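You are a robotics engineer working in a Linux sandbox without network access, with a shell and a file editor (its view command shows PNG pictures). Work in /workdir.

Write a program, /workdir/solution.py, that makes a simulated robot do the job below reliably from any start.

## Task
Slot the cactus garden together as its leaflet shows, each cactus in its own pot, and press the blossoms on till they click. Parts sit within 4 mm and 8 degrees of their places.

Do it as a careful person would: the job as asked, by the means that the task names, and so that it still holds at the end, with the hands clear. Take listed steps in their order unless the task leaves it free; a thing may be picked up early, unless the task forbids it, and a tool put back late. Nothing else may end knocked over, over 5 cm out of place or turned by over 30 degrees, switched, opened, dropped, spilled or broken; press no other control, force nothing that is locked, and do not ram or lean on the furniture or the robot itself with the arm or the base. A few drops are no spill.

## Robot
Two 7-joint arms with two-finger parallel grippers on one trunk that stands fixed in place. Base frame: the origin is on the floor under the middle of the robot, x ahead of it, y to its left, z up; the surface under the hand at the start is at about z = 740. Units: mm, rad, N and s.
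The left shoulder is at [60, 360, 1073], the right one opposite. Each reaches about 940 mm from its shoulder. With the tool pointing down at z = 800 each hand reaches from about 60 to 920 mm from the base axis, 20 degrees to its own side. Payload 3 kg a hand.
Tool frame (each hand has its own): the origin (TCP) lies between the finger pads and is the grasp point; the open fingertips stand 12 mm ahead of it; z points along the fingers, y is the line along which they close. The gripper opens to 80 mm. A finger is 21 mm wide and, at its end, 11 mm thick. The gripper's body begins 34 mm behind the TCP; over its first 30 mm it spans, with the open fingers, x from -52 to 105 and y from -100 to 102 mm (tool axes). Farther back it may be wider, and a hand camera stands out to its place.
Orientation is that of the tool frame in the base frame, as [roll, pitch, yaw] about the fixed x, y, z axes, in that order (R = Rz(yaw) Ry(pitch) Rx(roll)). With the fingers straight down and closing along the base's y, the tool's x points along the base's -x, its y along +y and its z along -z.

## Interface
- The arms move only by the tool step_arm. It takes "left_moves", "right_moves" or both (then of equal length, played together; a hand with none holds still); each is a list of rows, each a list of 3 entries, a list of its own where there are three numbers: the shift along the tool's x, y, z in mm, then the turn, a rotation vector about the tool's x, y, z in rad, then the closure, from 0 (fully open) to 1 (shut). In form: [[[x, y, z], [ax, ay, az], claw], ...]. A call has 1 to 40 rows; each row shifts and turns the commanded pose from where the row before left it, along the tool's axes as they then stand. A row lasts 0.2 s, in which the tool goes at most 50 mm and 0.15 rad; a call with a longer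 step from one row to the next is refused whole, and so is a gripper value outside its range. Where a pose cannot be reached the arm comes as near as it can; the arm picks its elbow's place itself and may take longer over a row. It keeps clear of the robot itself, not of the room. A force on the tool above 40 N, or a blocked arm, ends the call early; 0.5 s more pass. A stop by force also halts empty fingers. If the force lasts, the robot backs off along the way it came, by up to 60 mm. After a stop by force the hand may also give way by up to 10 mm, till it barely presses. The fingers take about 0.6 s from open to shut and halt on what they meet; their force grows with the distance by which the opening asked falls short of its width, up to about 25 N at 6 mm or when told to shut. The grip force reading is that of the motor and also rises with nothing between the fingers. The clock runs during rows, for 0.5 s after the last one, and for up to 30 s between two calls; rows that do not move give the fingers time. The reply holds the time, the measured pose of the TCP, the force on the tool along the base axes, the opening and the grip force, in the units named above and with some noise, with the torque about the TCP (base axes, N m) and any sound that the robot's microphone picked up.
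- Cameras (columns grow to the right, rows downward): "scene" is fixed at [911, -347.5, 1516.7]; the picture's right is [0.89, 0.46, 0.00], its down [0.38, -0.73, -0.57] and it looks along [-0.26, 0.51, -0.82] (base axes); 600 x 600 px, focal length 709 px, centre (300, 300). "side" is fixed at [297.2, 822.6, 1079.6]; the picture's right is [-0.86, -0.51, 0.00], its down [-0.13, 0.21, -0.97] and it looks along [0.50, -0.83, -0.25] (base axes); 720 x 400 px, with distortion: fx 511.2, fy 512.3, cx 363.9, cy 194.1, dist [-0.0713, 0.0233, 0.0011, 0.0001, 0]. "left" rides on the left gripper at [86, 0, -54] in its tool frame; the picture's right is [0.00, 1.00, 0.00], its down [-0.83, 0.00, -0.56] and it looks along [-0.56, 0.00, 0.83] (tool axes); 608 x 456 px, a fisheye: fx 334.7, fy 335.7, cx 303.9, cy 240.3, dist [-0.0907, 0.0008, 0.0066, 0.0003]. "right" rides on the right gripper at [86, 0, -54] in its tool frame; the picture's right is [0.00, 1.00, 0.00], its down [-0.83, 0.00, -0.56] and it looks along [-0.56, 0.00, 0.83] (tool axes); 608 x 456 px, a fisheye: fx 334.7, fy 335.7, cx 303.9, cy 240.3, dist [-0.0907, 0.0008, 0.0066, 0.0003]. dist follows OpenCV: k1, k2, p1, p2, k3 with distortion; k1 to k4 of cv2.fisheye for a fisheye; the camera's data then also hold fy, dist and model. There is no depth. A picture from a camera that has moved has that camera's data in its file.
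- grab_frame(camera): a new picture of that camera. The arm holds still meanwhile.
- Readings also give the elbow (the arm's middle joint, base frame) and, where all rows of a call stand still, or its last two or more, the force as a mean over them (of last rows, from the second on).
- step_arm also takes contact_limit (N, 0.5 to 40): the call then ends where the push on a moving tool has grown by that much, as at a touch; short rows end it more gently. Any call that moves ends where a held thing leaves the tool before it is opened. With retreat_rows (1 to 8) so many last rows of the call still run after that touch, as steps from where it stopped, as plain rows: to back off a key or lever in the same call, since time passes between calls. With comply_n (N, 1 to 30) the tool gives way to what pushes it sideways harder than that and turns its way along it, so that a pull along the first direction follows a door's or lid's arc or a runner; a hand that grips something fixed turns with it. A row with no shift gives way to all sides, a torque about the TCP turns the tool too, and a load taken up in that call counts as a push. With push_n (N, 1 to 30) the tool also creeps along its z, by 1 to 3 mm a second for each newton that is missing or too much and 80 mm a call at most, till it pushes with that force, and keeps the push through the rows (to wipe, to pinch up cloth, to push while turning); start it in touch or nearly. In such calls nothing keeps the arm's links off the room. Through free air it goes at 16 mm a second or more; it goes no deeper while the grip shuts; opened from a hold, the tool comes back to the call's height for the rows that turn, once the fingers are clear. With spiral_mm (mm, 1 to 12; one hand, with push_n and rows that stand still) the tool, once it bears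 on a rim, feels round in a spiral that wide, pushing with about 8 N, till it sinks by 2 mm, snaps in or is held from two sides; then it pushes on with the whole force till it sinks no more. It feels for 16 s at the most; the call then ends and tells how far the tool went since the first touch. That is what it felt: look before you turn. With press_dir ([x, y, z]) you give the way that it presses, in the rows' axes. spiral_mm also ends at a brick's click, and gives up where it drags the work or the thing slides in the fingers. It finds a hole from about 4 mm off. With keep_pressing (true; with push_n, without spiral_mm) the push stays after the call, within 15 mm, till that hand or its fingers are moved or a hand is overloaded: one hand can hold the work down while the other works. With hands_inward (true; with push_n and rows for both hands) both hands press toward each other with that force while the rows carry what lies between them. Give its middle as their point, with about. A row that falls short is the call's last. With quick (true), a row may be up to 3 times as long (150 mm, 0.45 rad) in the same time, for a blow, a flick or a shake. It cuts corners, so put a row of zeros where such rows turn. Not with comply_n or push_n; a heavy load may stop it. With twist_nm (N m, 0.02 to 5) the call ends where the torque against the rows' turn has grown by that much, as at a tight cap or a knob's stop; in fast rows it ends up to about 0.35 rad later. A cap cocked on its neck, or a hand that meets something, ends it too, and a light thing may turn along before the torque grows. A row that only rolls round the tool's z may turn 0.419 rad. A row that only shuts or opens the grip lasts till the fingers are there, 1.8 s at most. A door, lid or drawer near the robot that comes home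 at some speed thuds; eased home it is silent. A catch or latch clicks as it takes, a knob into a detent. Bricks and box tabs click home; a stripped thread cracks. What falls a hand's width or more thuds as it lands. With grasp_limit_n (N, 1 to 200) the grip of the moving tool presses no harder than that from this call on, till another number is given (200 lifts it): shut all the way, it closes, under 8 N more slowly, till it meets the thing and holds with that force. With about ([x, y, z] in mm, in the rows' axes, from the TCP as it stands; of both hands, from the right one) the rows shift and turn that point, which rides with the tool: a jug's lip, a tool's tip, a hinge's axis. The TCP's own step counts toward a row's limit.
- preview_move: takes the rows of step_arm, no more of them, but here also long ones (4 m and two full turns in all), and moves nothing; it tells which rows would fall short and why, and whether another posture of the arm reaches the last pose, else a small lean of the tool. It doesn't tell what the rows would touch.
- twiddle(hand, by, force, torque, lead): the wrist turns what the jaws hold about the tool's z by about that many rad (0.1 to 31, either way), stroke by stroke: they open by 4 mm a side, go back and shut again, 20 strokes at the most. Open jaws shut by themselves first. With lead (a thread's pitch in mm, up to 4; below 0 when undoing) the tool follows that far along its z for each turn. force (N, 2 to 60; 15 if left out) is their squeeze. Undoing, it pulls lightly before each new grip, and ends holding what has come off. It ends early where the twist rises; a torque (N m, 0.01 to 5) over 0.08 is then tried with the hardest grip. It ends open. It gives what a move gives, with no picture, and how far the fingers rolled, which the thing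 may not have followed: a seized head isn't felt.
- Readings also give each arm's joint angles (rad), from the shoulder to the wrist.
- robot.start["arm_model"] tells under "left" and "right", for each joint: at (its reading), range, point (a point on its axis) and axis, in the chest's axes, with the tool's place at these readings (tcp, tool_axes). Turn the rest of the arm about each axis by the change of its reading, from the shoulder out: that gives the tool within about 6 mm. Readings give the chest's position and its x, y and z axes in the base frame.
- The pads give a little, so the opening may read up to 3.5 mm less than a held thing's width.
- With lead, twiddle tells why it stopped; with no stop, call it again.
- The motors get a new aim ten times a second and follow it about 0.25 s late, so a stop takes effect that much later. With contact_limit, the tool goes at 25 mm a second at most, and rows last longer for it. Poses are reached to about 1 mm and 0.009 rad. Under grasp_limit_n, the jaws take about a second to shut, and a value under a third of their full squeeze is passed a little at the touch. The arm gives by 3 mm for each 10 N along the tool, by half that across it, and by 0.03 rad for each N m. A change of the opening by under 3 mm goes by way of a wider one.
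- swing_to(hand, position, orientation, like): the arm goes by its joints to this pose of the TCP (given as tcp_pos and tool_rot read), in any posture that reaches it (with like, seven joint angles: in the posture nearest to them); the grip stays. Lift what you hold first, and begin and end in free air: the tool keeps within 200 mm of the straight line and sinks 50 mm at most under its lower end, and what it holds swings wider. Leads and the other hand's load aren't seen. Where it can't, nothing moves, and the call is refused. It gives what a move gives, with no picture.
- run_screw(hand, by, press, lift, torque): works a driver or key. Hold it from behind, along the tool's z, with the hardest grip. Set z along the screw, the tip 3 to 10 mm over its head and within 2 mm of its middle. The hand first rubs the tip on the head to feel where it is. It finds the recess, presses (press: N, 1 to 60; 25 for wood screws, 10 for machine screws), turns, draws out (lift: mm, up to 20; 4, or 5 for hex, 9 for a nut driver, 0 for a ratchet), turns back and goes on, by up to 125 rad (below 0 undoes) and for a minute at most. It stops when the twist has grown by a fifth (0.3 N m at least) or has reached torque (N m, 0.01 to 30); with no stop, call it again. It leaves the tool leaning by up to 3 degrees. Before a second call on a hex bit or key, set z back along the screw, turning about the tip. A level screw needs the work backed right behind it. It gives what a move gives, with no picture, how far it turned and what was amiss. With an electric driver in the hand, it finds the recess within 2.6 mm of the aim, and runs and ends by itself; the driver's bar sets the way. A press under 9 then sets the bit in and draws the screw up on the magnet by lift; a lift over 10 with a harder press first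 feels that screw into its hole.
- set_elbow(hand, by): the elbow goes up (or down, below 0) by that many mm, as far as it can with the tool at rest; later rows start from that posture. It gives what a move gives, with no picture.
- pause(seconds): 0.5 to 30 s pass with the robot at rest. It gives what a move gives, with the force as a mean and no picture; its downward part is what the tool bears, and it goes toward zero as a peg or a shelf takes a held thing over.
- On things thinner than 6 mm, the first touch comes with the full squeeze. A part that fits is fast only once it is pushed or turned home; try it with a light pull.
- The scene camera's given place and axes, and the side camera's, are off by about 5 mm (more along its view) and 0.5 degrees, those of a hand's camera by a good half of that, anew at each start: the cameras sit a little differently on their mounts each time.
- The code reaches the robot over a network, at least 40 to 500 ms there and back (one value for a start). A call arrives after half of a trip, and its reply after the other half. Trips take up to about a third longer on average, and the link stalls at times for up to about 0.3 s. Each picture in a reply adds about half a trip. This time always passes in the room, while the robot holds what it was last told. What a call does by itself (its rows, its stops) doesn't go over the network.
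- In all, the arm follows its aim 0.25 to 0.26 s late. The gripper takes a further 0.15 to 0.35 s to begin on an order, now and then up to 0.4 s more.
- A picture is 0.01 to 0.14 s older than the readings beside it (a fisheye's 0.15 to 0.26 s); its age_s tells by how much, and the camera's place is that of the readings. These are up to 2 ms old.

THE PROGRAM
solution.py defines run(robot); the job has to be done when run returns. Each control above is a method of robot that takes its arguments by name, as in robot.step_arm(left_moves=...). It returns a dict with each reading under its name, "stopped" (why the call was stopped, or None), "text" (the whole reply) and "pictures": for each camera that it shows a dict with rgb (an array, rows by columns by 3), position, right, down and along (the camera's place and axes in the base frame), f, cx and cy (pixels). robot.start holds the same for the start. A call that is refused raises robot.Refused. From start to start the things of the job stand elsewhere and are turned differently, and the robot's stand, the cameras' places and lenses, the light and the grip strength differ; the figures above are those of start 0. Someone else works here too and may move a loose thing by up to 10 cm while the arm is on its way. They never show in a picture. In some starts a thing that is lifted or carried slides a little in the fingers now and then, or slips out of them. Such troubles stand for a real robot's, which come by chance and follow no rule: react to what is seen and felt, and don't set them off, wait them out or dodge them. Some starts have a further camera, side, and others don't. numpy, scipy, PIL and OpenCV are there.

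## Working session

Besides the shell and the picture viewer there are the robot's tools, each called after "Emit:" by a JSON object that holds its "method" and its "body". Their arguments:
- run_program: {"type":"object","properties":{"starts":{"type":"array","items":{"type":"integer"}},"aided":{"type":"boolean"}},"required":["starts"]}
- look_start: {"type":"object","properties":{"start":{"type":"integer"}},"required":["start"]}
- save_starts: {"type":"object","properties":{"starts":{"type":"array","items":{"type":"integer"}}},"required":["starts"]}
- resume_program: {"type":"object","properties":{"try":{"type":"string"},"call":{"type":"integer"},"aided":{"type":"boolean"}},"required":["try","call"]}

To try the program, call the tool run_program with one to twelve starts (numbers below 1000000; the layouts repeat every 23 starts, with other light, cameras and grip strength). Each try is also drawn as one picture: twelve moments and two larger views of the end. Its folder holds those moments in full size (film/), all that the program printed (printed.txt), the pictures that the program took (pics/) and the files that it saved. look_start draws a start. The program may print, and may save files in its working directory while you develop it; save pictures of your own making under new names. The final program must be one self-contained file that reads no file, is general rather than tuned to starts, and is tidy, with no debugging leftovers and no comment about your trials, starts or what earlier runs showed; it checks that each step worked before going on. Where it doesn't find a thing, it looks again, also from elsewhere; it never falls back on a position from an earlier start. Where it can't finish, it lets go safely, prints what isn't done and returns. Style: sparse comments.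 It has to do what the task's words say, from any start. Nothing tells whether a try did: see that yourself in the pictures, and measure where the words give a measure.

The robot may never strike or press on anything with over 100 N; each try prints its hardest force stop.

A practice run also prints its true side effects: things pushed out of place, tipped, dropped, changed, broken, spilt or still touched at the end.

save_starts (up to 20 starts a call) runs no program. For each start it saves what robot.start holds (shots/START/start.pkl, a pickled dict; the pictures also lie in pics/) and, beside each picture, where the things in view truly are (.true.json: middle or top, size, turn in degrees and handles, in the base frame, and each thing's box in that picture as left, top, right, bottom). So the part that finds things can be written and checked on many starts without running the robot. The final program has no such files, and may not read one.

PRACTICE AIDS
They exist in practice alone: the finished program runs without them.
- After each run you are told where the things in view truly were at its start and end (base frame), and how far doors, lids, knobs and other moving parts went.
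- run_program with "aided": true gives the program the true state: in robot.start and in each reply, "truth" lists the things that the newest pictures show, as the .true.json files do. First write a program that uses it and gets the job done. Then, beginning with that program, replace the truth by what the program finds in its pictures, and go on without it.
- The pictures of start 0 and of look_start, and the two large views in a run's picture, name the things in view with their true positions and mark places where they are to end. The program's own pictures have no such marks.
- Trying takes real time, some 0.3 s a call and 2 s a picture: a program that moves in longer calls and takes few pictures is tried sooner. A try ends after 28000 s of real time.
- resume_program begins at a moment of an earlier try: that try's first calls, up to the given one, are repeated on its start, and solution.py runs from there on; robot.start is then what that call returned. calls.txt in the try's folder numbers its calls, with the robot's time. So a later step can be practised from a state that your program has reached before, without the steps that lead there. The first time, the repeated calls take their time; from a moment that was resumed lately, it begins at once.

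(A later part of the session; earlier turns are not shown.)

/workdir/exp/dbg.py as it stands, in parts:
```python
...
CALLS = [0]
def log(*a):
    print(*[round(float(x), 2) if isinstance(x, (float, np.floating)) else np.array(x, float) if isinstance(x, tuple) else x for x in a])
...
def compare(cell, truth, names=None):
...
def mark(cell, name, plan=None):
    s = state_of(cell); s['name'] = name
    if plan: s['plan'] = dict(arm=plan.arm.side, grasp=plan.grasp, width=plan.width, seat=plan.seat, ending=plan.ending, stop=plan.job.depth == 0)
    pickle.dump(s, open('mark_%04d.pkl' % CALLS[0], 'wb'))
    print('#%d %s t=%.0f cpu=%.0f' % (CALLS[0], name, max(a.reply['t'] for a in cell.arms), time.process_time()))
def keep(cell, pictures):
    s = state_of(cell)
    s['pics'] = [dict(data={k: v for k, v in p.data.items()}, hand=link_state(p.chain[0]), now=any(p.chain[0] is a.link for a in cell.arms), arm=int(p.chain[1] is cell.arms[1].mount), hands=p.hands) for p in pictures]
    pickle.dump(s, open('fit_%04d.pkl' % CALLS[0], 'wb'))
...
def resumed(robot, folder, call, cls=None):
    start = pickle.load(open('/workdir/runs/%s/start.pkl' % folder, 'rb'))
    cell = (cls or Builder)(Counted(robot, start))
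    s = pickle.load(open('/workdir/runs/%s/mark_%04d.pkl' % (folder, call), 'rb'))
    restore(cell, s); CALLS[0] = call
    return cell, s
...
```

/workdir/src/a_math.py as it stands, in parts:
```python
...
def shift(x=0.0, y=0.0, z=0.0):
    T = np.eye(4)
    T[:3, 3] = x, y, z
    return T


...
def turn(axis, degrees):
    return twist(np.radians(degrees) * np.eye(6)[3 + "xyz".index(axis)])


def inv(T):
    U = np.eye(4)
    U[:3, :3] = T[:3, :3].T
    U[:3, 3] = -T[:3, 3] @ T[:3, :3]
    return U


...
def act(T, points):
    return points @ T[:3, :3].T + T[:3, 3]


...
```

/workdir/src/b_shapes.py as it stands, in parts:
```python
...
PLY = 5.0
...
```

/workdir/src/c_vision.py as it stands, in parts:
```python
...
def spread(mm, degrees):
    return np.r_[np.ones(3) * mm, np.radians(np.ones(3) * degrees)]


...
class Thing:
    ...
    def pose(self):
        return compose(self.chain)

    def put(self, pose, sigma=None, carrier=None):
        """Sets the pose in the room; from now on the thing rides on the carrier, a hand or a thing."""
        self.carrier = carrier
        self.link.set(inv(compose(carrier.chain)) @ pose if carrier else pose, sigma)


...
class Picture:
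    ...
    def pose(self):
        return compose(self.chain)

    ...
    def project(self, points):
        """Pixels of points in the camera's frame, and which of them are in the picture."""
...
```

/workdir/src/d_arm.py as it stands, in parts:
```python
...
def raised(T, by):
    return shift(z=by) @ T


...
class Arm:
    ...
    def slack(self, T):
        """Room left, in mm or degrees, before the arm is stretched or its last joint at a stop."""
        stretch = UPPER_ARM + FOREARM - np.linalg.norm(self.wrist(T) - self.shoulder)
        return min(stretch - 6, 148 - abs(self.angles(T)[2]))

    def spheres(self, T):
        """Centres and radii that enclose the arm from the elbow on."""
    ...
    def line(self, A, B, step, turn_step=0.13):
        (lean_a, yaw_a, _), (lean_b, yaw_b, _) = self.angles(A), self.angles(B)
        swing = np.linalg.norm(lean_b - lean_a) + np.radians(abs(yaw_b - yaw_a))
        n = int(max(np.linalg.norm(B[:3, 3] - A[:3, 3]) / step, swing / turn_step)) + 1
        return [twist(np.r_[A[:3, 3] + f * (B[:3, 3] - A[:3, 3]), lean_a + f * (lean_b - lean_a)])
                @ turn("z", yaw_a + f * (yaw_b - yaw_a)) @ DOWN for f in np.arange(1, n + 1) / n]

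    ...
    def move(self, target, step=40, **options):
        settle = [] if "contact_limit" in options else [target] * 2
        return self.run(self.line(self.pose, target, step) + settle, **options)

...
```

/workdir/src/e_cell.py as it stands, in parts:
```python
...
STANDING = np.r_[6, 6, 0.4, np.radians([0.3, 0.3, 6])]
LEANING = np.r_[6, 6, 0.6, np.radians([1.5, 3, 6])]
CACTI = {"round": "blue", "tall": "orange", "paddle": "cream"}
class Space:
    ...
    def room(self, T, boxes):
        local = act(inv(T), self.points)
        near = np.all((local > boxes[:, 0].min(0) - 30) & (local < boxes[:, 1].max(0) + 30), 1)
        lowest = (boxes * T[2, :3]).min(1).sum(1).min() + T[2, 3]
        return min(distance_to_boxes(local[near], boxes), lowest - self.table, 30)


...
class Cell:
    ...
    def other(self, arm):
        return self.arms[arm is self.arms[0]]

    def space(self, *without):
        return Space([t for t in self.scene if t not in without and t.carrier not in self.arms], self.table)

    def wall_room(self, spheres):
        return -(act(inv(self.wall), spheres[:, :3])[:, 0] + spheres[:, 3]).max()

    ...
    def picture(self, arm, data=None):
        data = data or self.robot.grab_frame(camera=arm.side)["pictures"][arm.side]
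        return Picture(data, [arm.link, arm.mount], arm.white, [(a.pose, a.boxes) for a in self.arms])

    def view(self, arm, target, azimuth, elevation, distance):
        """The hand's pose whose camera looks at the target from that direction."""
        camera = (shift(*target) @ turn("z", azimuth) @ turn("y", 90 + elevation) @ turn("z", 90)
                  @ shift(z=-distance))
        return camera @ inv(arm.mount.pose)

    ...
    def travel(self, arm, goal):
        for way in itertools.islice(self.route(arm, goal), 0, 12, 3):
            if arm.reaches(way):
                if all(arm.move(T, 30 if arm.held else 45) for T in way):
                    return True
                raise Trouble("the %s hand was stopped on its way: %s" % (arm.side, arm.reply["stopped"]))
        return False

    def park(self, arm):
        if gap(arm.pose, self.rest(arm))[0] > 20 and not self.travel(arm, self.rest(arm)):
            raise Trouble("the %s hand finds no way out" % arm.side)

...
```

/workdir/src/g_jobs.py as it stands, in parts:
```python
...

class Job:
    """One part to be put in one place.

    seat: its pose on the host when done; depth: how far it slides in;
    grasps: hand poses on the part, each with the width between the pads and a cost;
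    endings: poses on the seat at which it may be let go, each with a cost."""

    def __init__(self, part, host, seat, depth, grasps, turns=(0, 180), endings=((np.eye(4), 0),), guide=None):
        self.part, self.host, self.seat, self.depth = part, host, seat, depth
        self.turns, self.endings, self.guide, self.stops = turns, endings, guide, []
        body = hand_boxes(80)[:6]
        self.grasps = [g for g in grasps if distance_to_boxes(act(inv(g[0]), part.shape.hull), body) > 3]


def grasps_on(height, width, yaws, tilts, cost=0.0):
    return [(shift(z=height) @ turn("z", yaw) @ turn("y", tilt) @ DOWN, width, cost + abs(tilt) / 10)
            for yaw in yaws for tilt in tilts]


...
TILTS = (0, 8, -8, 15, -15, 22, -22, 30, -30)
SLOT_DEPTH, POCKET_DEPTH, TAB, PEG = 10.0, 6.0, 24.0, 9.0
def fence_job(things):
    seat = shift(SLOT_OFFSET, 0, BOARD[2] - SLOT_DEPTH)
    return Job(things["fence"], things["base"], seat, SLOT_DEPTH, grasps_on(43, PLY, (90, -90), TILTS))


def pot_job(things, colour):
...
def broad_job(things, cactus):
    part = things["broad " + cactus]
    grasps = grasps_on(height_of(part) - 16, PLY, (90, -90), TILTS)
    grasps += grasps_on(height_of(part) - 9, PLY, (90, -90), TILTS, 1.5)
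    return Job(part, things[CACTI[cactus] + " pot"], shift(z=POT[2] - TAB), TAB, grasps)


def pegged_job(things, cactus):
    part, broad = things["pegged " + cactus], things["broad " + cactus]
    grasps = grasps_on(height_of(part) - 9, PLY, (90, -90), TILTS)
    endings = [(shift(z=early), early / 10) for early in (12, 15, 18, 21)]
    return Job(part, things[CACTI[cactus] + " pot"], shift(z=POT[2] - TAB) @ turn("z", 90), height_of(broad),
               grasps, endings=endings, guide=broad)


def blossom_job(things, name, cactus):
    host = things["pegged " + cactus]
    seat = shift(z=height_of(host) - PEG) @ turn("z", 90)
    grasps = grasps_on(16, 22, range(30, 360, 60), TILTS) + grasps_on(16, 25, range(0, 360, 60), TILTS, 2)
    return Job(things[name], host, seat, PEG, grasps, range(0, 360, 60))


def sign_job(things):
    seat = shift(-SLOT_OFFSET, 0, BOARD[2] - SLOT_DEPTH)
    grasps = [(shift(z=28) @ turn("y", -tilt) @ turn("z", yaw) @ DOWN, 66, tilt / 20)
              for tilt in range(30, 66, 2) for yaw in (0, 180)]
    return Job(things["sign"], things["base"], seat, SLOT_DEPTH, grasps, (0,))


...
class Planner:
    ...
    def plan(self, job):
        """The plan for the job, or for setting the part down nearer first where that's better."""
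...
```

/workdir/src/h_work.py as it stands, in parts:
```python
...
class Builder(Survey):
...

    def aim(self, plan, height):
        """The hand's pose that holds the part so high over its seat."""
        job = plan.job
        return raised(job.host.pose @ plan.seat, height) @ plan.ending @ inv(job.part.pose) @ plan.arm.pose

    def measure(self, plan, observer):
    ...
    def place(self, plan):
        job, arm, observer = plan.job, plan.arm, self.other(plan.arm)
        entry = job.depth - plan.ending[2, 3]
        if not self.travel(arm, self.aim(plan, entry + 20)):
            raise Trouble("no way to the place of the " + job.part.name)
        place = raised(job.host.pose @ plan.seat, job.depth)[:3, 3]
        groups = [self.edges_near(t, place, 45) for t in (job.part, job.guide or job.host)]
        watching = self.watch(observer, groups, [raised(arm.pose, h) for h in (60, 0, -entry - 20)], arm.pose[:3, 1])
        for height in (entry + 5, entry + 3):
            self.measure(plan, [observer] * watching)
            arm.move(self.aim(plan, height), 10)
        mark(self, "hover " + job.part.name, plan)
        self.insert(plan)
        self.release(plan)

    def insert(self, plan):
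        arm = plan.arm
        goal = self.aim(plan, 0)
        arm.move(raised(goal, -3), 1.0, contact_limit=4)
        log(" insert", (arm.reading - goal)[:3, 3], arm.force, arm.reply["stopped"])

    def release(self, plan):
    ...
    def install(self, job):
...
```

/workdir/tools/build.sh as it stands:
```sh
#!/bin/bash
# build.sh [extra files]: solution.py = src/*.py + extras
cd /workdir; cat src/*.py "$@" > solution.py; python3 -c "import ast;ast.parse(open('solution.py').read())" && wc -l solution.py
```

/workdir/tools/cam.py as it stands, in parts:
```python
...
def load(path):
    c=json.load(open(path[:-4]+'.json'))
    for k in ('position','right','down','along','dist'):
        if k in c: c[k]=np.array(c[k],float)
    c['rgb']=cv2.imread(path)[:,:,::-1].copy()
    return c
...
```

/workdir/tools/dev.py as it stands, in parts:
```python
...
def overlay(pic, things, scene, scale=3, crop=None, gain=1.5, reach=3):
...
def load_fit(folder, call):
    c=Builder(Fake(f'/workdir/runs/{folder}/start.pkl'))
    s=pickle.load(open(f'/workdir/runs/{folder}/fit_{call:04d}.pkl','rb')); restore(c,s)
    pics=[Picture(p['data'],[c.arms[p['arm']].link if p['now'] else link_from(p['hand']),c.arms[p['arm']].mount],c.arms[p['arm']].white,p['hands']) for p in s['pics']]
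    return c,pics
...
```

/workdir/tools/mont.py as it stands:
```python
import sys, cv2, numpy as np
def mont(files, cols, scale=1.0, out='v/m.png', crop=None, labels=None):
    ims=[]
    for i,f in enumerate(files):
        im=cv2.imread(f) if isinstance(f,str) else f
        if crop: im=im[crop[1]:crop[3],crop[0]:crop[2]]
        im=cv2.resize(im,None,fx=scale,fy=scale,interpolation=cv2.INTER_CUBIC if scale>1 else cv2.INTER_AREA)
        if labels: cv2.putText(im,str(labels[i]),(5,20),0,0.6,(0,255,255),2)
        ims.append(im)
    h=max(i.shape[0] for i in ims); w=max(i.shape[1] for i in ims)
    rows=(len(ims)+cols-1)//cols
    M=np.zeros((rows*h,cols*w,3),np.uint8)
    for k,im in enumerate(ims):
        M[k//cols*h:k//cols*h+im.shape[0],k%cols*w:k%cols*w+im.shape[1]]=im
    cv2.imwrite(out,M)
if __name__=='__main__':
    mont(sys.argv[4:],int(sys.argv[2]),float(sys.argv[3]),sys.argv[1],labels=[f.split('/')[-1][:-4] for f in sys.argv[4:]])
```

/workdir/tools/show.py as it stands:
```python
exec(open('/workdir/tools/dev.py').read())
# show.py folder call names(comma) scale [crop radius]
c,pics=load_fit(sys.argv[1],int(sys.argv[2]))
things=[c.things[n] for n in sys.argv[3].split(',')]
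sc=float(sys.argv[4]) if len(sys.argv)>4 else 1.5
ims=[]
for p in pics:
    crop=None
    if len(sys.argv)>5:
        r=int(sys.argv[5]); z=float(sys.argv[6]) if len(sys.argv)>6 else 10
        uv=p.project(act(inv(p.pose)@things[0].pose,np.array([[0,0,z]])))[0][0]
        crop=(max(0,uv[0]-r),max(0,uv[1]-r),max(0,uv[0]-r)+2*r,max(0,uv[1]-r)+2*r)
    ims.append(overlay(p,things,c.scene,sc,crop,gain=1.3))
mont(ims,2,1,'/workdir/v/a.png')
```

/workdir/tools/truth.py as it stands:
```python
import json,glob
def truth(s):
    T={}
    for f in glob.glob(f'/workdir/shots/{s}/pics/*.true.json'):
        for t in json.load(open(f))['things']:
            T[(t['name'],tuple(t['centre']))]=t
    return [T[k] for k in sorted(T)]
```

Emit:
{"method": "resume_program", "body": {"try": "012_start0", "call": 62, "aided": true}}

```text
start 0: the program ran to its end; ended at 189 s after 68 calls; force stops 0; side effects: cg fence is still touched; picture: runs/014_start0/film.png
truly, at the start (base frame, mm): garden base middle [705.0, 135.0, 748.0], turned -90.0 degrees; picket fence middle [616.0, 134.0, 780.0], turned -90.0 degrees; yellow sign middle [590.0, 358.0, 768.0], turned -80.0 degrees; blue pot middle [807.0, 73.0, 756.0], turned -85.0 degrees; broad round cactus half middle [638.0, 367.0, 789.0], turned -80.0 degrees; pegged round cactus half middle [730.0, -37.0, 793.0], turned 2.0 degrees; orange pot middle [804.0, 232.0, 756.0], turned -100.0 degrees; broad tall cactus half middle [766.0, 389.0, 801.0], turned -80.0 degrees; pegged tall cactus half middle [733.0, -118.0, 806.0], turned 2.0 degrees; cream pot middle [843.0, -128.0, 756.0], turned 11.0 degrees; broad paddle cactus half middle [702.0, 378.0, 793.0], turned -80.0 degrees; pegged paddle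 cactus half middle [732.0, -79.0, 796.0], turned 2.0 degrees; pink blossom middle [655.0, -41.0, 769.0], turned 2.0 degrees; pink blossom middle [658.0, -121.0, 769.0], turned 2.0 degrees; pink blossom middle [620.0, -83.0, 769.0], turned 2.0 degrees; fence block middle [616.0, 134.0, 748.0], turned -90.0 degrees
truly, at the end (base frame, mm): garden base middle [705.0, 135.0, 748.0], turned -90.0 degrees; picket fence middle [748.0, 138.0, 797.0], turned -90.0 degrees; yellow sign middle [590.0, 358.0, 768.0], turned -80.0 degrees; blue pot middle [807.0, 73.0, 756.0], turned -85.0 degrees; broad round cactus half middle [638.0, 367.0, 789.0], turned -80.0 degrees; pegged round cactus half middle [730.0, -37.0, 793.0], turned 2.0 degrees; orange pot middle [804.0, 232.0, 756.0], turned -100.0 degrees; broad tall cactus half middle [766.0, 389.0, 801.0], turned -80.0 degrees; pegged tall cactus half middle [733.0, -118.0, 806.0], turned 2.0 degrees; cream pot middle [843.0, -128.0, 756.0], turned 11.0 degrees; broad paddle cactus half middle [702.0, 378.0, 793.0], turned -80.0 degrees; pegged paddle cactus half middle [732.0, -79.0, 796.0], turned 2.0 degrees; pink blossom middle [655.0, -41.0, 769.0], turned 2.0 degrees; pink blossom middle [658.0, -121.0, 769.0], turned 2.0 degrees; pink blossom middle [620.0, -83.0, 769.0], turned 2.0 degrees; fence block middle [616.0, 134.0, 748.0], turned -90.0 degrees
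0 [(-1.6, 9, 'S', np.float64(0.0)), (-1.2, 9, 'S', np.float64(1.0)), (-0.9, 7, 'ok', np.float64(-0.7)), (-0.6, 8, 'ok', np.float64(-0.6)), (-0.3, 5, 'ok', np.float64(1.3)), (0, 9, 'S', np.float64(0.8)), (0.3, 9, 'S', np.float64(-0.2)), (0.6, 9, 'S', np.float64(-0.8)), (0.9, 9, 'S', np.float64(0.7)), (1.2, 9, 'S', np.float64(0.6)), (1.6, 10, 'S', np.float64(0.3))]
base [ 0.4  1.  -0.5] 0.1; fence [-0.1  1.2 -1.6] 0.1
2 [(-1.6, 12, 'S', np.float64(-0.2)), (-1.2, 6, 'ok', np.float64(-0.4)), (-0.9, 5, 'ok', np.float64(-0.1)), (-0.6, 6, 'ok', np.float64(0.2)), (-0.3, 13, 'S', np.float64(-0.7)), (0, 7, 'ok', np.float64(0.1)), (0.3, 13, 'S', np.float64(0.8)), (0.6, 13, 'S', np.float64(-0.1)), (0.9, 13, 'S', np.float64(-0.2)), (1.2, 14, 'S', np.float64(-0.5)), (1.6, 12, 'S', np.float64(-1.2))]
base [ 0.4  1.  -0.5] 0.1; fence [-0.1 -1.4 -1.6] 0.1
```

```bash
cd /workdir; python3 - <<'E'
def sub(f,a,b,n=1):
    s=open(f).read(); assert a in s,(f,a); open(f,'w').write(s.replace(a,b) if n==0 else s.replace(a,b,n))
sub('src/h_work.py','''        arm = plan.arm
        goal = self.aim(plan, 0)
        arm.move(raised(goal, -3), 1.0, contact_limit=4)
        log(" insert", (arm.reading - goal)[:3, 3], arm.force, arm.reply["stopped"])
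''','''        """Lowers the part; where it meets an edge on the way, it tries a little to each side."""
        job, arm = plan.job, plan.arm
        goal, axes = self.aim(plan, 0), (job.host.pose @ plan.seat)[:3, :3]
        start = arm.pose
        for offset in job.offsets:
            aside = shift(*axes @ offset)
            above = aside @ raised(start, min(0, arm.pose[2, 3] + 2.5 - start[2, 3]))
            way = [raised(arm.pose, above[2, 3] - arm.pose[2, 3]), above, above]
            ends = [aside @ self.aim(plan, 1, job.lead)] * (job.lead is not None) + [aside @ raised(goal, -3)]
            for T in ends:
                way += arm.line(way[-1], T, 1.2, 0.004)
            arm.run(way, contact_limit=4)
            left = (arm.reading - goal)[2, 3]
            log(" insert", offset, (arm.reading - goal)[:3, 3], bool(arm.reply["stopped"]), sound(arm))
            if left < 2.5 or "blossom" in job.part.name:
                return True
        return False
''')
sub('src/h_work.py','''    def aim(self, plan, height):
        """The hand's pose that holds the part so high over its seat."""
        job = plan.job
        return raised(job.host.pose @ plan.seat, height) @ plan.ending @ inv(job.part.pose) @ plan.arm.pose
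''','''    def aim(self, plan, height, lead=None):
        """The hand's pose that holds the part so high over its seat."""
        job, attitude = plan.job, plan.ending if lead is None else lead
        return raised(job.host.pose @ plan.seat, height) @ attitude @ inv(job.part.pose) @ plan.arm.pose
''')
sub('src/h_work.py','''            arm.move(self.aim(plan, height), 10)
''','''            arm.move(self.aim(plan, height, job.lead), 10)
''')
sub('src/h_work.py','''        self.insert(plan)
''','''        self.insert(plan)
        if "blossom" in job.part.name:
            goal = self.aim(plan, 0)
            for force in (6, 10, 14, 18, 22):
                arm.move(raised(goal, -12), 1.0, contact_limit=force)
                log(" press", force, (arm.reading - goal)[:3, 3], arm.force, sound(arm))
                if "click" in arm.reply["text"]:
                    break
''')
sub('src/g_jobs.py','''        self.turns, self.endings, self.guide, self.stops = turns, endings, guide, []
''','''        self.turns, self.endings, self.guide, self.stops, self.lead = turns, endings, guide, [], None
        self.offsets = ACROSS if part.shape.mask is not None else AROUND
''')
sub('src/g_jobs.py','''

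class Job:''','''
ACROSS = np.outer([0, 0.6, -0.6, 1.2, -1.2, 0.3, -0.3, 0.9, -0.9, 1.7, -1.7], X)
AROUND = 1.3 * np.array([(0, 0, 0), (1, 0, 0), (-1, 0, 0), (0, 1, 0), (0, -1, 0), (1, 1, 0), (-1, -1, 0), (1, -1, 0), (-1, 1, 0)])


class Job:''')
sub('src/g_jobs.py','''    return Job(things["fence"], things["base"], seat, SLOT_DEPTH, grasps_on(43, PLY, (90, -90), TILTS))
''','''    job = Job(things["fence"], things["base"], seat, SLOT_DEPTH, grasps_on(43, PLY, (90, -90), TILTS))
    job.lead = shift(y=-98) @ turn("x", 2) @ shift(y=98)
    return job
''')
sub('src/e_cell.py','np.radians([1.5, 3, 6])','np.radians([0.5, 3, 6])')
E
cat >> exp/dbg.py <<'E'
def sound(arm):
    return ' '.join(l for l in arm.reply['text'].split('\n') if not l.startswith(('left', 'right', 'chest', 't:', 'stopped', 'truth')))[:200]
def groups_of(th):
    return [[fence_job(th)], [pot_job(th, x) for x in ('blue', 'cream', 'orange')], [broad_job(th, x) for x in ('tall', 'paddle', 'round')],
            [pegged_job(th, x) for x in ('tall', 'paddle', 'round')], [blossom_job(th, 'blossom %d' % i, x) for i, x in enumerate(CACTI)], [sign_job(th)]]
E
cat > exp/e7.py <<'E'
def run(robot):
    c, s = resumed(robot, '012_start0', 67)
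    c.things['fence'].put(c.things['base'].pose @ fence_job(c.things).seat, spread(.5, .5), c.things['base'])
    for g in groups_of(c.things)[1:3]:
        for job in g:
            while not c.install(job): pass
            compare(c, c.robot.truth, [job.part.name, 'base'])
            mark(c, job.part.name + ' done')
E
tools/build.sh exp/dbg.py exp/e7.py
```

```text
1335 solution.py
```

Emit:
{"method": "resume_program", "body": {"try": "012_start0", "call": 67, "aided": true}}

```text
start 0: the program ran to its end; ended at 409 s after 220 calls; force stops 0; side effects: none; picture: runs/015_start0/film.png
truly, at the start (base frame, mm): garden base middle [705.0, 135.0, 748.0], turned -90.0 degrees; picket fence middle [616.0, 134.0, 780.0], turned -90.0 degrees; yellow sign middle [590.0, 358.0, 768.0], turned -80.0 degrees; blue pot middle [807.0, 73.0, 756.0], turned -85.0 degrees; broad round cactus half middle [638.0, 367.0, 789.0], turned -80.0 degrees; pegged round cactus half middle [730.0, -37.0, 793.0], turned 2.0 degrees; orange pot middle [804.0, 232.0, 756.0], turned -100.0 degrees; broad tall cactus half middle [766.0, 389.0, 801.0], turned -80.0 degrees; pegged tall cactus half middle [733.0, -118.0, 806.0], turned 2.0 degrees; cream pot middle [843.0, -128.0, 756.0], turned 11.0 degrees; broad paddle cactus half middle [702.0, 378.0, 793.0], turned -80.0 degrees; pegged paddle cactus half middle [732.0, -79.0, 796.0], turned 2.0 degrees; pink blossom middle [655.0, -41.0, 769.0], turned 2.0 degrees; pink blossom middle [658.0, -121.0, 769.0], turned 2.0 degrees; pink blossom middle [620.0, -83.0, 769.0], turned 2.0 degrees; fence block middle [616.0, 134.0, 748.0], turned -90.0 degrees
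truly, at the end (base frame, mm): garden base middle [706.0, 135.0, 748.0], turned -90.0 degrees; picket fence middle [750.0, 135.0, 780.0], turned -90.0 degrees; yellow sign middle [588.0, 360.0, 768.0], turned -82.0 degrees; blue pot middle [705.0, 223.0, 766.0], turned -90.0 degrees; broad round cactus half middle [705.0, 223.0, 801.0], turned -90.0 degrees; pegged round cactus half middle [730.0, -37.0, 793.0], turned 2.0 degrees; orange pot middle [706.0, 135.0, 766.0], turned -90.0 degrees; broad tall cactus half middle [706.0, 135.0, 813.0], turned -90.0 degrees; pegged tall cactus half middle [733.0, -118.0, 806.0], turned 2.0 degrees; cream pot middle [706.0, 47.0, 766.0], turned -90.0 degrees; broad paddle cactus half middle [706.0, 47.0, 805.0], turned -90.0 degrees; pegged paddle cactus half middle [732.0, -79.0, 796.0], turned 2.0 degrees; pink blossom middle [655.0, -41.0, 769.0], turned 2.0 degrees; pink blossom middle [658.0, -121.0, 769.0], turned 2.0 degrees; pink blossom middle [620.0, -83.0, 769.0], turned 2.0 degrees; fence block middle [616.0, 134.0, 748.0], turned -90.0 degrees
6.83] True 
 insert [1.3 0.  0. ] [0.33 0.58 3.13] True 
 insert [-1.3  0.   0. ] [ 0.23 -0.52  2.03] True 
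 placed [-1.99 -0.29  0.14 -0.03  1.87  0.08] [  0.41 216.88]
base [-0.7 -0.3 -0.9] -0.1; orange pot [ 0.8  1.1 -0.8] -0.0
#200 orange pot done t=288 cpu=20
broad tall l w5 t1 y-90 e0/0 r30,30 c0
 pick broad tall [-1.32 -5.59 -0.11  0.65  0.4   0.68] [  0.55 123.49]
 width 4.4 [ 0.5 -0.4 -0.6]
 measure slip [ 5.93 -0.35  0.05  0.03 -0.34  0.07] +- [0.48 0.09 0.47 0.13 0.34 0.2 ] off [-0.25  6.26 43.49 -1.06 -3.42  0.17] [np.float64(0.49), np.float64(0.5), np.float64(0.48)]
 measure slip [ 6.7  -0.25  0.5   0.12 -0.88 -0.25] +- [0.47 0.07 0.45 0.09 0.33 0.17] off [-1.19 -0.08 28.63 -0.68  0.81  0.64] [np.float64(0.51), np.float64(0.47), np.float64(0.47)]
#224 hover broad tall t=320 cpu=21
 insert [0. 0. 0.] [-2.07  0.62 -3.62] False 
 placed [ 1.31  0.22 -3.19 -0.27 -1.77  0.05] [  0.37 294.93]
base [-0.3  0.2 -0.9] -0.3; broad tall [ 1.7  0.5 -1. ] -0.2
#229 broad tall done t=329 cpu=21
broad paddle l w5 t1 y-90 e0/0 r25,19 c0
 pick broad paddle [-0.32 -1.92 -0.22 -0.35  0.02  0.14] [ 0.53 81.59]
 width 4.5 [ 0.5  0.4 -0.3]
 measure slip [ 2.58 -0.15 -3.08  0.11  0.25 -0.2 ] +- [0.41 0.12 0.38 0.09 0.29 0.22] off [-0.53  2.13 45.96  0.94  1.82 -0.52] [np.float64(0.55), np.float64(0.65), np.float64(0.48)]
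 measure slip [ 2.49 -0.16 -3.29  0.23  0.32 -0.23] +- [0.4  0.12 0.36 0.09 0.29 0.22] off [-0.5  -0.26 28.47 -0.33  0.66  0.14] [np.float64(0.54), np.float64(0.65), np.float64(0.47)]
#253 hover broad paddle t=360 cpu=23
 insert [0. 0. 0.] [ 1.59 -0.88 -3.33] True 
 placed [ 0.3  -0.43 -4.18  0.64  0.11 -0.22] [  0.44 230.18]
base [-1.5  0.6 -0.1] -0.1; broad paddle [-1.1 -0.2  0.1] -0.3
#258 broad paddle done t=371 cpu=23
broad round l w5 t0 y-89 e0/0 r30,25 c0
 pick broad round [ 0.72  1.89  0.01 -0.12  0.32 -3.47] [ 0.08 64.49]
 width 5.0 [-0.3  0.2  0.2]
 measure slip [ 2.28 -0.31 -0.63 -0.09 -0.15  0.02] +- [0.49 0.13 0.45 0.12 0.55 0.3 ] off [ 2.16 -1.56 45.48 -0.66  0.29  0.42] [np.float64(0.5), np.float64(0.49), np.float64(0.5)]
 measure slip [ 1.99 -0.26 -0.41  0.15  0.19 -0.31] +- [0.5  0.13 0.43 0.11 0.57 0.29] off [ 0.41  0.03 28.66 -0.02 -0.53  0.21] [np.float64(0.52), np.float64(0.5), np.float64(0.5)]
#282 hover broad round t=399 cpu=24
 insert [0. 0. 0.] [ 0.12  0.25 -3.76] False 
 placed [ 0.08  0.4  -4.31 -0.45 -0.31 -0.2 ] [  0.48 160.61]
base [ 0.3  0.9 -0.7] 0.3; broad round [ 0.2  1.1 -0.4] 0.2
#287 broad round done t=409 cpu=24
```

```bash
cd /workdir; head -52 runs/015_start0/printed.txt | sed 's/np.float64//g' | cut -c1-220; python3 tools/show.py 015_start0 $(ls runs/015_start0/fit_* | sed -n 8p | grep -oE '[0-9]{4}' | tail -1) "orange pot,base" 1.6; ls runs/015_start0 | grep fit | tr '\n' ' '
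```

```text
blue pot l w53 t7 y0 e0/0 r8,8 c3
 pick blue pot [-1.83  0.17  1.44 -0.07 -0.35  0.22] [  0.4  158.38]
 width 52.1 [-0.6  0.5 -0.1]
 measure slip [-1.87 -0.18  1.82 -0.12  1.15 -0.41] +- [0.18 0.12 0.15 0.35 0.17 0.35] off [ 0.44  0.23 25.29  0.05  1.22  0.48] [(0.38), (0.58)]
 measure slip [-3.28  0.56  3.29  0.49  2.15  0.3 ] +- [0.18 0.12 0.14 0.37 0.16 0.47] off [ 1.78  1.38  9.33 -0.46  1.03 -0.81] [(0.43), (0.56)]
#92 hover blue pot t=127 cpu=4
 insert [0. 0. 0.] [ 1.18 -0.23  1.37] True 
 placed [-2.36 -0.48  3.2  -0.06 -0.51  0.62] [  0.44 226.41]
base [-0.5  1.2 -0.3] 0.1; blue pot [-3.   1.8  2.6] 0.8
#97 blue pot done t=134 cpu=4
cream pot r w45 t8 y90 e0/0 r9,8 c21 @[-24 -44  16]
 pick cream pot [ 1.77  1.32  1.25 -0.59  0.   -0.37] [  0.64 176.33]
 width 43.7 [-0.2 -0.2  0.7]
 measure slip [-1.08  0.3   1.54 -0.74 -0.97 -0.42] +- [0.17 0.09 0.15 0.33 0.16 0.25] off [-0.16 -1.51 19.5  -0.68 -0.8   0.24] [(0.52), (0.52)]
 measure slip [-1.04  0.35  1.52 -0.56 -0.93 -0.2 ] +- [0.18 0.09 0.16 0.33 0.17 0.25] off [-0.41 -0.59  5.15  0.04  0.4   0.07] [(0.5), (0.53)]
#123 hover cream pot t=179 cpu=14
 insert [0. 0. 0.] [-2.03  0.98  1.37] True 
 placed [ 0.5   0.29  2.74 -0.82  0.67 -0.23] [  0.6  274.33]
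cream pot l w53 t44 y-179 e0/0 r14,4 c7
 pick cream pot [ 0.05 -0.02  2.74  1.06 -1.51  0.3 ] [  0.81 150.  ]
 width 51.9 [-0.9  0.2  0.3]
 measure slip [-0.6  -0.2   1.22  0.22  0.13  0.46] +- [0.19 0.09 0.15 0.5  0.71 0.56] off [ 0.07 -0.19 24.   -0.38  0.03 -0.41] [(0.56), (0.4)]
 measure slip [-0.6  -0.18  1.27  0.29  0.53  0.47] +- [0.18 0.08 0.14 0.5  0.69 0.57] off [-0.55  0.02 11.05 -0.19  0.35 -0.03] [(0.57), (0.35)]
#150 hover cream pot t=216 cpu=17
 insert [0. 0. 0.] [1.24 1.09 3.49] True 
 insert [1.3 0.  0. ] [-0.76 -0.01  3.09] True 
 insert [-1.3  0.   0. ] [-0.46  0.19  3.19] True 
 insert [0.  1.3 0. ] [ 0.24 -0.71  4.79] True 
 insert [ 0.  -1.3  0. ] [ 0.74 -0.31  4.79] True 
 insert [1.3 1.3 0. ] [-1.56 -0.71  3.19] True 
 insert [-1.3 -1.3  0. ] [ 1.04 -1.31  2.69] True 
 insert [ 1.3 -1.3  0. ] [-0.36  0.09  3.89] True 
 insert [-1.3  1.3  0. ] [ 1.44 -0.01  3.69] True 
 placed [ 0.73  0.06  2.52 -0.25 -1.71 -0.48] [  0.65 233.51]
base [-1.7 -0.1 -0.8] 0.7; cream pot [-1.8 -0.1  2.1] 0.2
#163 cream pot done t=239 cpu=17
orange pot l w53 t0 y0 e0/0 r11,10 c3
 pick orange pot [ 0.18  1.02 -0.22 -0.05  0.09 -0.11] [  0.4  181.67]
 width 52.0 [-0.1  1.   0.2]
 measure slip [ 1.6  -0.26 -2.82  0.09 -0.18  0.02] +- [0.17 0.11 0.14 0.38 0.18 0.35] off [ 3.2  -0.9  28.26  0.18 -0.06  0.73] [(0.35), (0.51)]
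 measure slip [ 1.   -0.11 -3.17  0.18  1.86  0.2 ] +- [0.16 0.1  0.12 0.34 0.16 0.32] off [ 0.53  0.57 12.    0.28 -2.14  0.04] [(0.38), (0.5)]
#193 hover orange pot t=278 cpu=20
 insert [0. 0. 0.] [-0.27 -0.42  6.83] True 
 insert [1.3 0.  0. ] [0.33 0.58 3.13] True 
 insert [-1.3  0.   0. ] [ 0.23 -0.52  2.03] True 
 placed [-1.99 -0.29  0.14 -0.03  1.87  0.08] [  0.41 216.88]
base [-0.7 -0.3 -0.9] -0.1; orange pot [ 0.8  1.1 -0.8] -0.0
#200 orange pot done t=288 cpu=20
broad tall l w5 t1 y-90 e0/0 r30,30 c0
 pick broad tall [-1.32 -5.59 -0.11  0.65  0.4   0.68] [  0.55 123.49]
 width 4.4 [ 0.5 -0.4 -0.6]
 measure slip [ 5.93 -0.35  0.05  0.03 -0.34  0.07] +- [0.48 0.09 0.47 0.13 0.34 0.2 ] off [-0.25  6.26 43.49 -1.06 -3.42  0.17] [(0.49), (0.5), (0.48)]
fit_0088.pkl fit_0091.pkl fit_0097.pkl fit_0119.pkl fit_0122.pkl fit_0128.pkl fit_0146.pkl fit_0149.pkl fit_0163.pkl fit_0189.pkl fit_0192.pkl fit_0200.pkl fit_0220.pkl fit_0223.pkl fit_0229.pkl fit_0249.pkl fit_0252.pkl fit_0258.pkl fit_0278.pkl fit_0281.pkl fit_0287.pkl 
```

View /workdir/v/a.png

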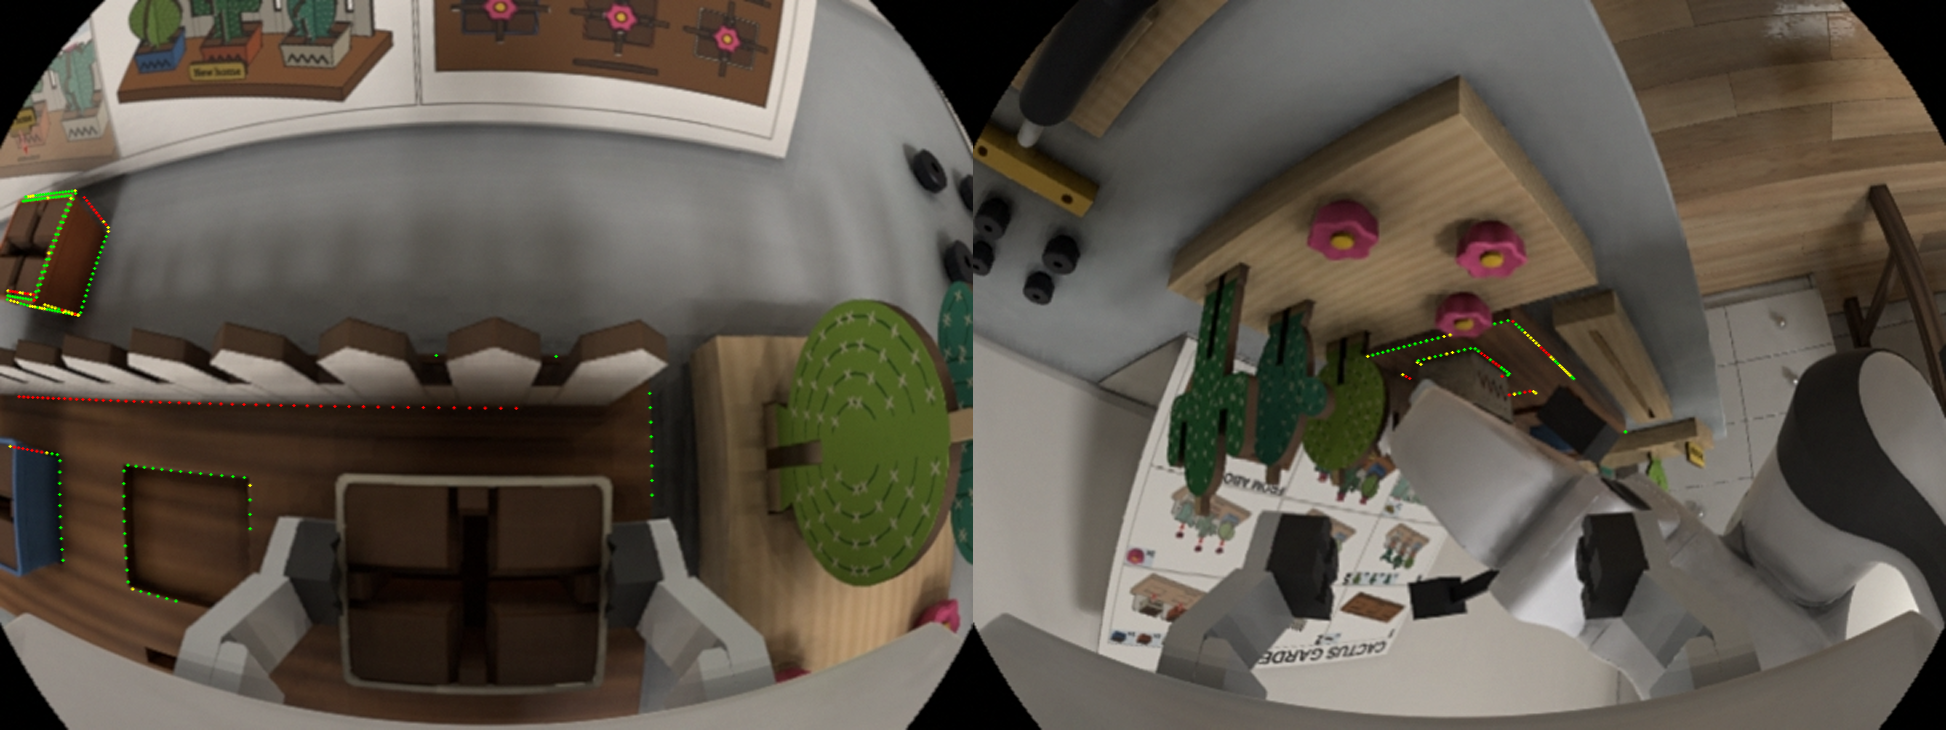

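```bash
cd /workdir; cat > /tmp/p1.py <<'E'
exec(open('/workdir/tools/dev.py').read())
ims=[]
for call,name,k,r in ((149,'cream pot',0,110),(91,'blue pot',0,110),(91,'blue pot',1,70),(192,'orange pot',0,110),(192,'orange pot',1,70),(122,'cream pot',1,70)):
    c,pics=load_fit('015_start0',call); p=pics[k]; t=c.things[name]
    uv=p.project(act(inv(p.pose)@t.pose,np.array([[0,0,22]])))[0][0]
    x,y=max(0,uv[0]-r),min(max(0,uv[1]-r),456-2*r)
    ims.append(overlay(p,[t],c.scene,320/r,(x,y,x+2*r,y+2*r),gain=1.8))
mont(ims,3,1,'/workdir/v/a.png')
E
python3 /tmp/p1.py
```

```text
(no output)
```

View /workdir/v/a.png

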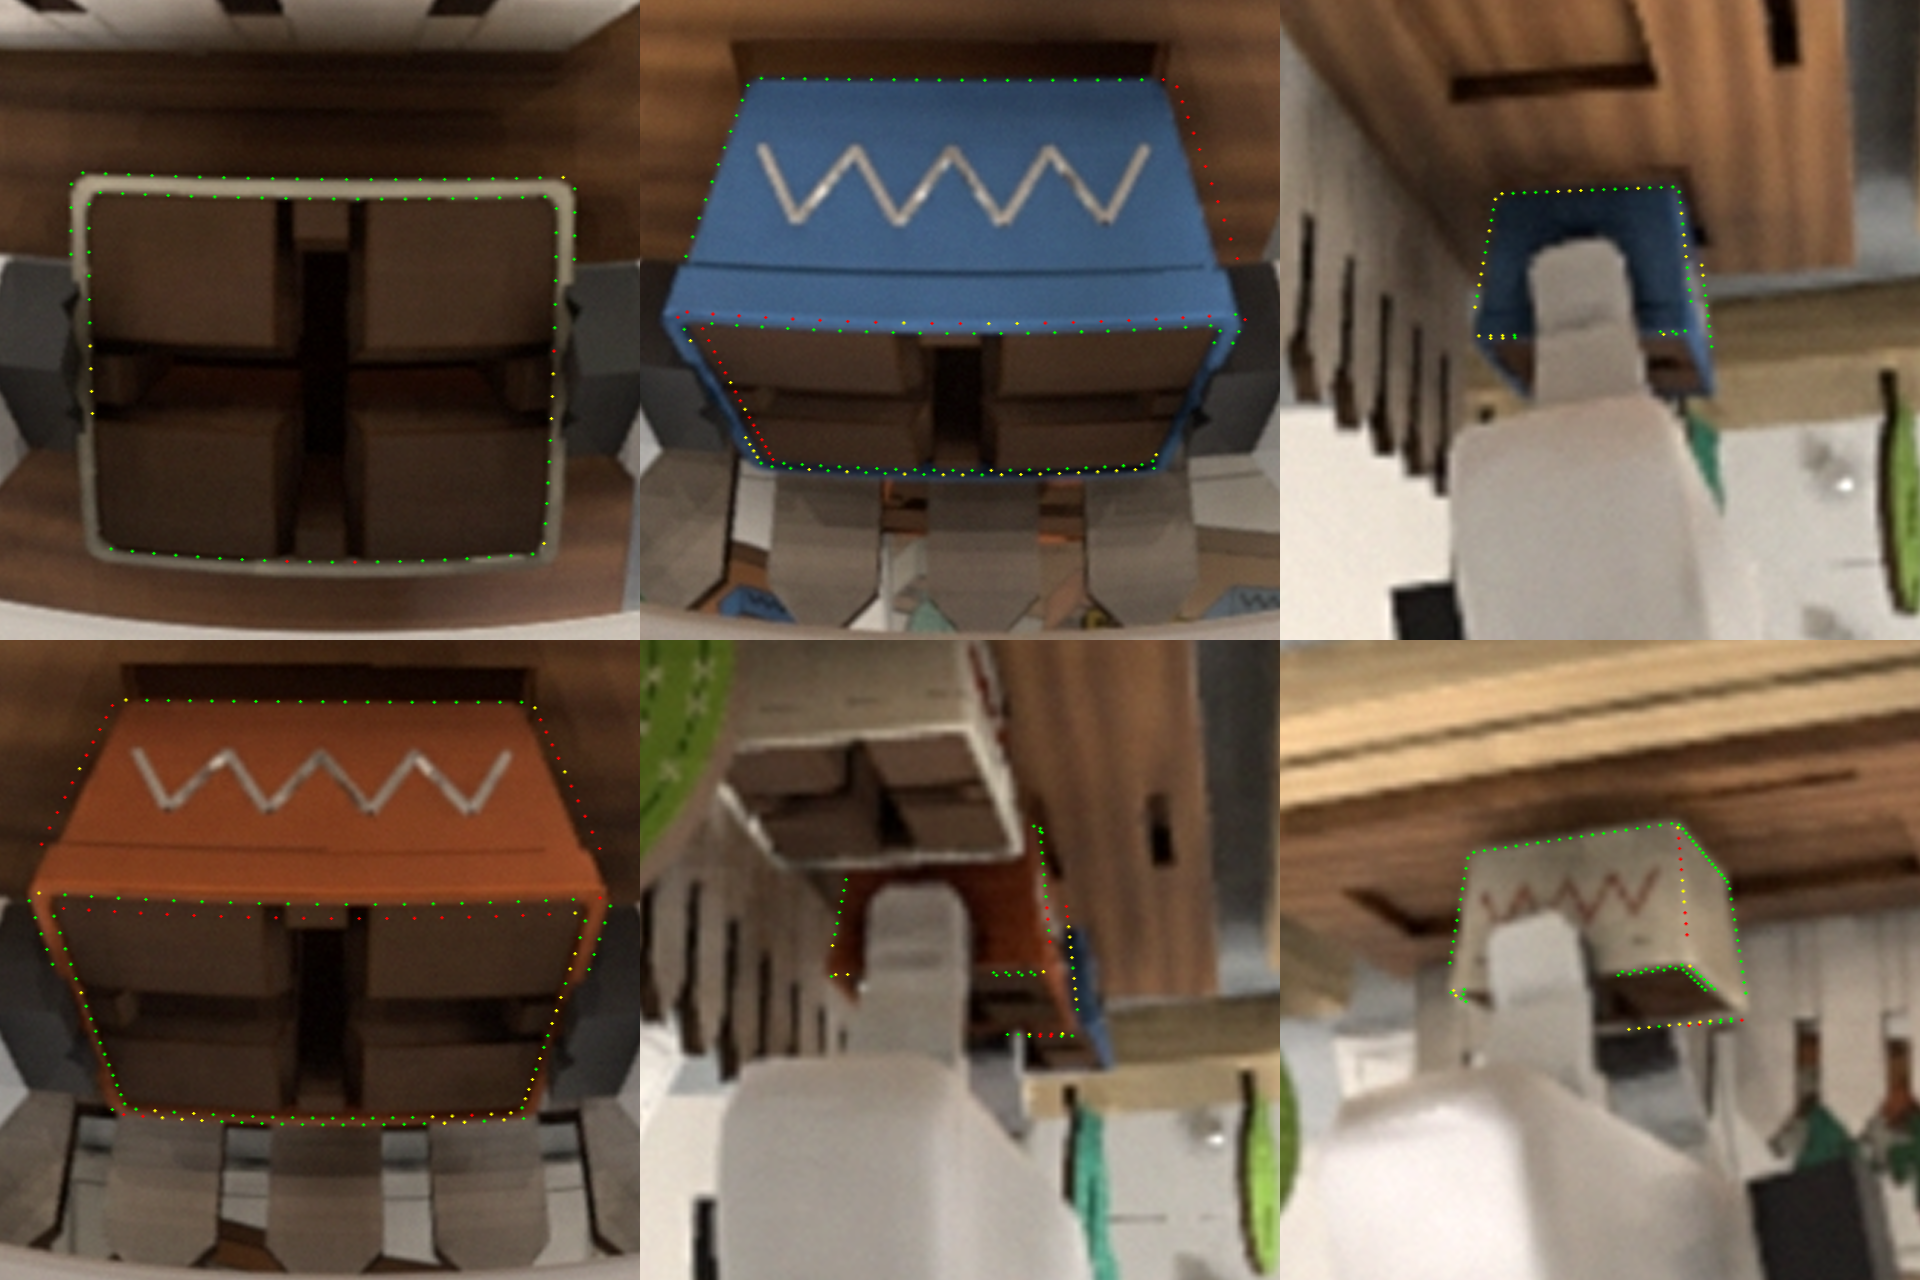

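```bash
cd /workdir; python3 - <<'E'
s=open('exp/dbg.py').read()
s=s.replace("""    s = pickle.load(open('/workdir/runs/%s/mark_%04d.pkl' % (folder, call), 'rb'))
    restore""","""    f = '/workdir/runs/%s/mark_%04d.pkl' % (folder, call)
    s = pickle.load(open(f if os.path.exists(f) else f.replace('mark_', 'fit_'), 'rb'))
    restore""")
open('exp/dbg.py','w').write(s)
E
sed -n '126,130p' runs/015_start0/calls.txt; cat > exp/e7.py <<'E'
def run(robot):
    c, s = resumed(robot, '015_start0', 128)
    pics = []
    centre = act(c.things['cream pot'].pose, np.array([0, 0, 18]))
    for arm in c.arms[::-1]:
        c.park(c.other(arm))
        for az, el, d in ((0, 80, 150), (0, 56, 140), (0, 25, 150), (30, 35, 150), (60, 55, 150), (90, 65, 150), (-30, 22, 160), (-60, 45, 150), (-90, 35, 170), (-130, 60, 160), (130, 65, 160)):
            T = c.view(arm, centre, az, el, d)
            if arm.slack(T) > 8 and c.space().room(T, arm.boxes) > 8 and c.wall_room(arm.spheres(T)) > 20 and c.travel(arm, T):
                pics.append(c.picture(arm))
    print(len(pics), CALLS)
    keep(c, pics)
    compare(c, c.robot.truth)
E
tools/build.sh exp/dbg.py exp/e7.py
```

```text
126 184.1 s step_arm
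127 184.2 s grab_frame
128 184.3 s grab_frame
129 186.6 s preview_move
130 190.6 s step_arm
1341 solution.py
```

Emit:
{"method": "resume_program", "body": {"try": "015_start0", "call": 128, "aided": true}}

```text
start 0: the program ran to its end; ended at 240 s after 49 calls; force stops 0; side effects: none; picture: runs/016_start0/film.png
truly, at the start (base frame, mm): garden base middle [705.0, 135.0, 748.0], turned -90.0 degrees; picket fence middle [616.0, 134.0, 780.0], turned -90.0 degrees; yellow sign middle [590.0, 358.0, 768.0], turned -80.0 degrees; blue pot middle [807.0, 73.0, 756.0], turned -85.0 degrees; broad round cactus half middle [638.0, 367.0, 789.0], turned -80.0 degrees; pegged round cactus half middle [730.0, -37.0, 793.0], turned 2.0 degrees; orange pot middle [804.0, 232.0, 756.0], turned -100.0 degrees; broad tall cactus half middle [766.0, 389.0, 801.0], turned -80.0 degrees; pegged tall cactus half middle [733.0, -118.0, 806.0], turned 2.0 degrees; cream pot middle [843.0, -128.0, 756.0], turned 11.0 degrees; broad paddle cactus half middle [702.0, 378.0, 793.0], turned -80.0 degrees; pegged paddle cactus half middle [732.0, -79.0, 796.0], turned 2.0 degrees; pink blossom middle [655.0, -41.0, 769.0], turned 2.0 degrees; pink blossom middle [658.0, -121.0, 769.0], turned 2.0 degrees; pink blossom middle [620.0, -83.0, 769.0], turned 2.0 degrees; fence block middle [616.0, 134.0, 748.0], turned -90.0 degrees
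truly, at the end (base frame, mm): garden base middle [705.0, 135.0, 748.0], turned -90.0 degrees; picket fence middle [749.0, 135.0, 780.0], turned -90.0 degrees; yellow sign middle [590.0, 358.0, 768.0], turned -80.0 degrees; blue pot middle [705.0, 222.0, 769.0], turned -90.0 degrees; broad round cactus half middle [638.0, 367.0, 789.0], turned -80.0 degrees; pegged round cactus half middle [730.0, -37.0, 793.0], turned 2.0 degrees; orange pot middle [804.0, 232.0, 756.0], turned -100.0 degrees; broad tall cactus half middle [766.0, 389.0, 801.0], turned -80.0 degrees; pegged tall cactus half middle [733.0, -118.0, 806.0], turned 2.0 degrees; cream pot middle [681.0, 91.0, 772.0], turned -90.0 degrees; broad paddle cactus half middle [702.0, 378.0, 793.0], turned -80.0 degrees; pegged paddle cactus half middle [732.0, -79.0, 796.0], turned 2.0 degrees; pink blossom middle [655.0, -41.0, 769.0], turned 2.0 degrees; pink blossom middle [658.0, -121.0, 769.0], turned 2.0 degrees; pink blossom middle [620.0, -83.0, 769.0], turned 2.0 degrees; fence block middle [616.0, 134.0, 748.0], turned -90.0 degrees
15 [177]
base [-0.6  0.6 -1.2] 0.1; fence block [ 0.   0.2 -1.1] -0.1; fence [-0.3  0.8 -1.5] 0.1; broad round [ 0.6 -0.  -0.2] 0.0; broad tall [ 0.6  0.8 -0.3] -0.4; broad paddle [ 0.5  0.5 -0.5] 0.1; pegged round [ 0.1  1.  -0.2] 0.2; pegged tall [ 0.1  0.9 -0. ] 0.1; pegged paddle [-0.2  0.9 -0.4] 0.1; sign [-0.3  0.5 -0. ] 0.2; blossom 0 [ 0.2  0.4 -0.7] -29.7; blossom 1 [ 0.2  0.8 -0.7] 30.0; blossom 2 [-0.   1.3 -0.7] -29.9; blue pot [-3.   1.2 -1.3] 0.7; orange pot [ 1.2  0.9 -0.4] 0.2; cream pot [-1.   0.2  1.9] -0.2
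```

```bash
cd /workdir; cat > /tmp/p2.py <<'E'
exec(open('/workdir/tools/dev.py').read())
c,pics=load_fit('016_start0',177)
t=c.things['cream pot']; ims=[]
for k in (0,2,3,6,9,12):
    p=pics[k]; r=80
    uv=p.project(act(inv(p.pose)@t.pose,np.array([[0,0,16]])))[0][0]
    x,y=max(0,uv[0]-r),min(max(0,uv[1]-r),456-2*r)
    ims.append(overlay(p,[],c.scene,260/r,(x,y,x+2*r,y+2*r),gain=1.6)[::-1,::-1])
mont(ims,3,1,'/workdir/v/a.png')
E
python3 /tmp/p2.py
```

```text
(no output)
```

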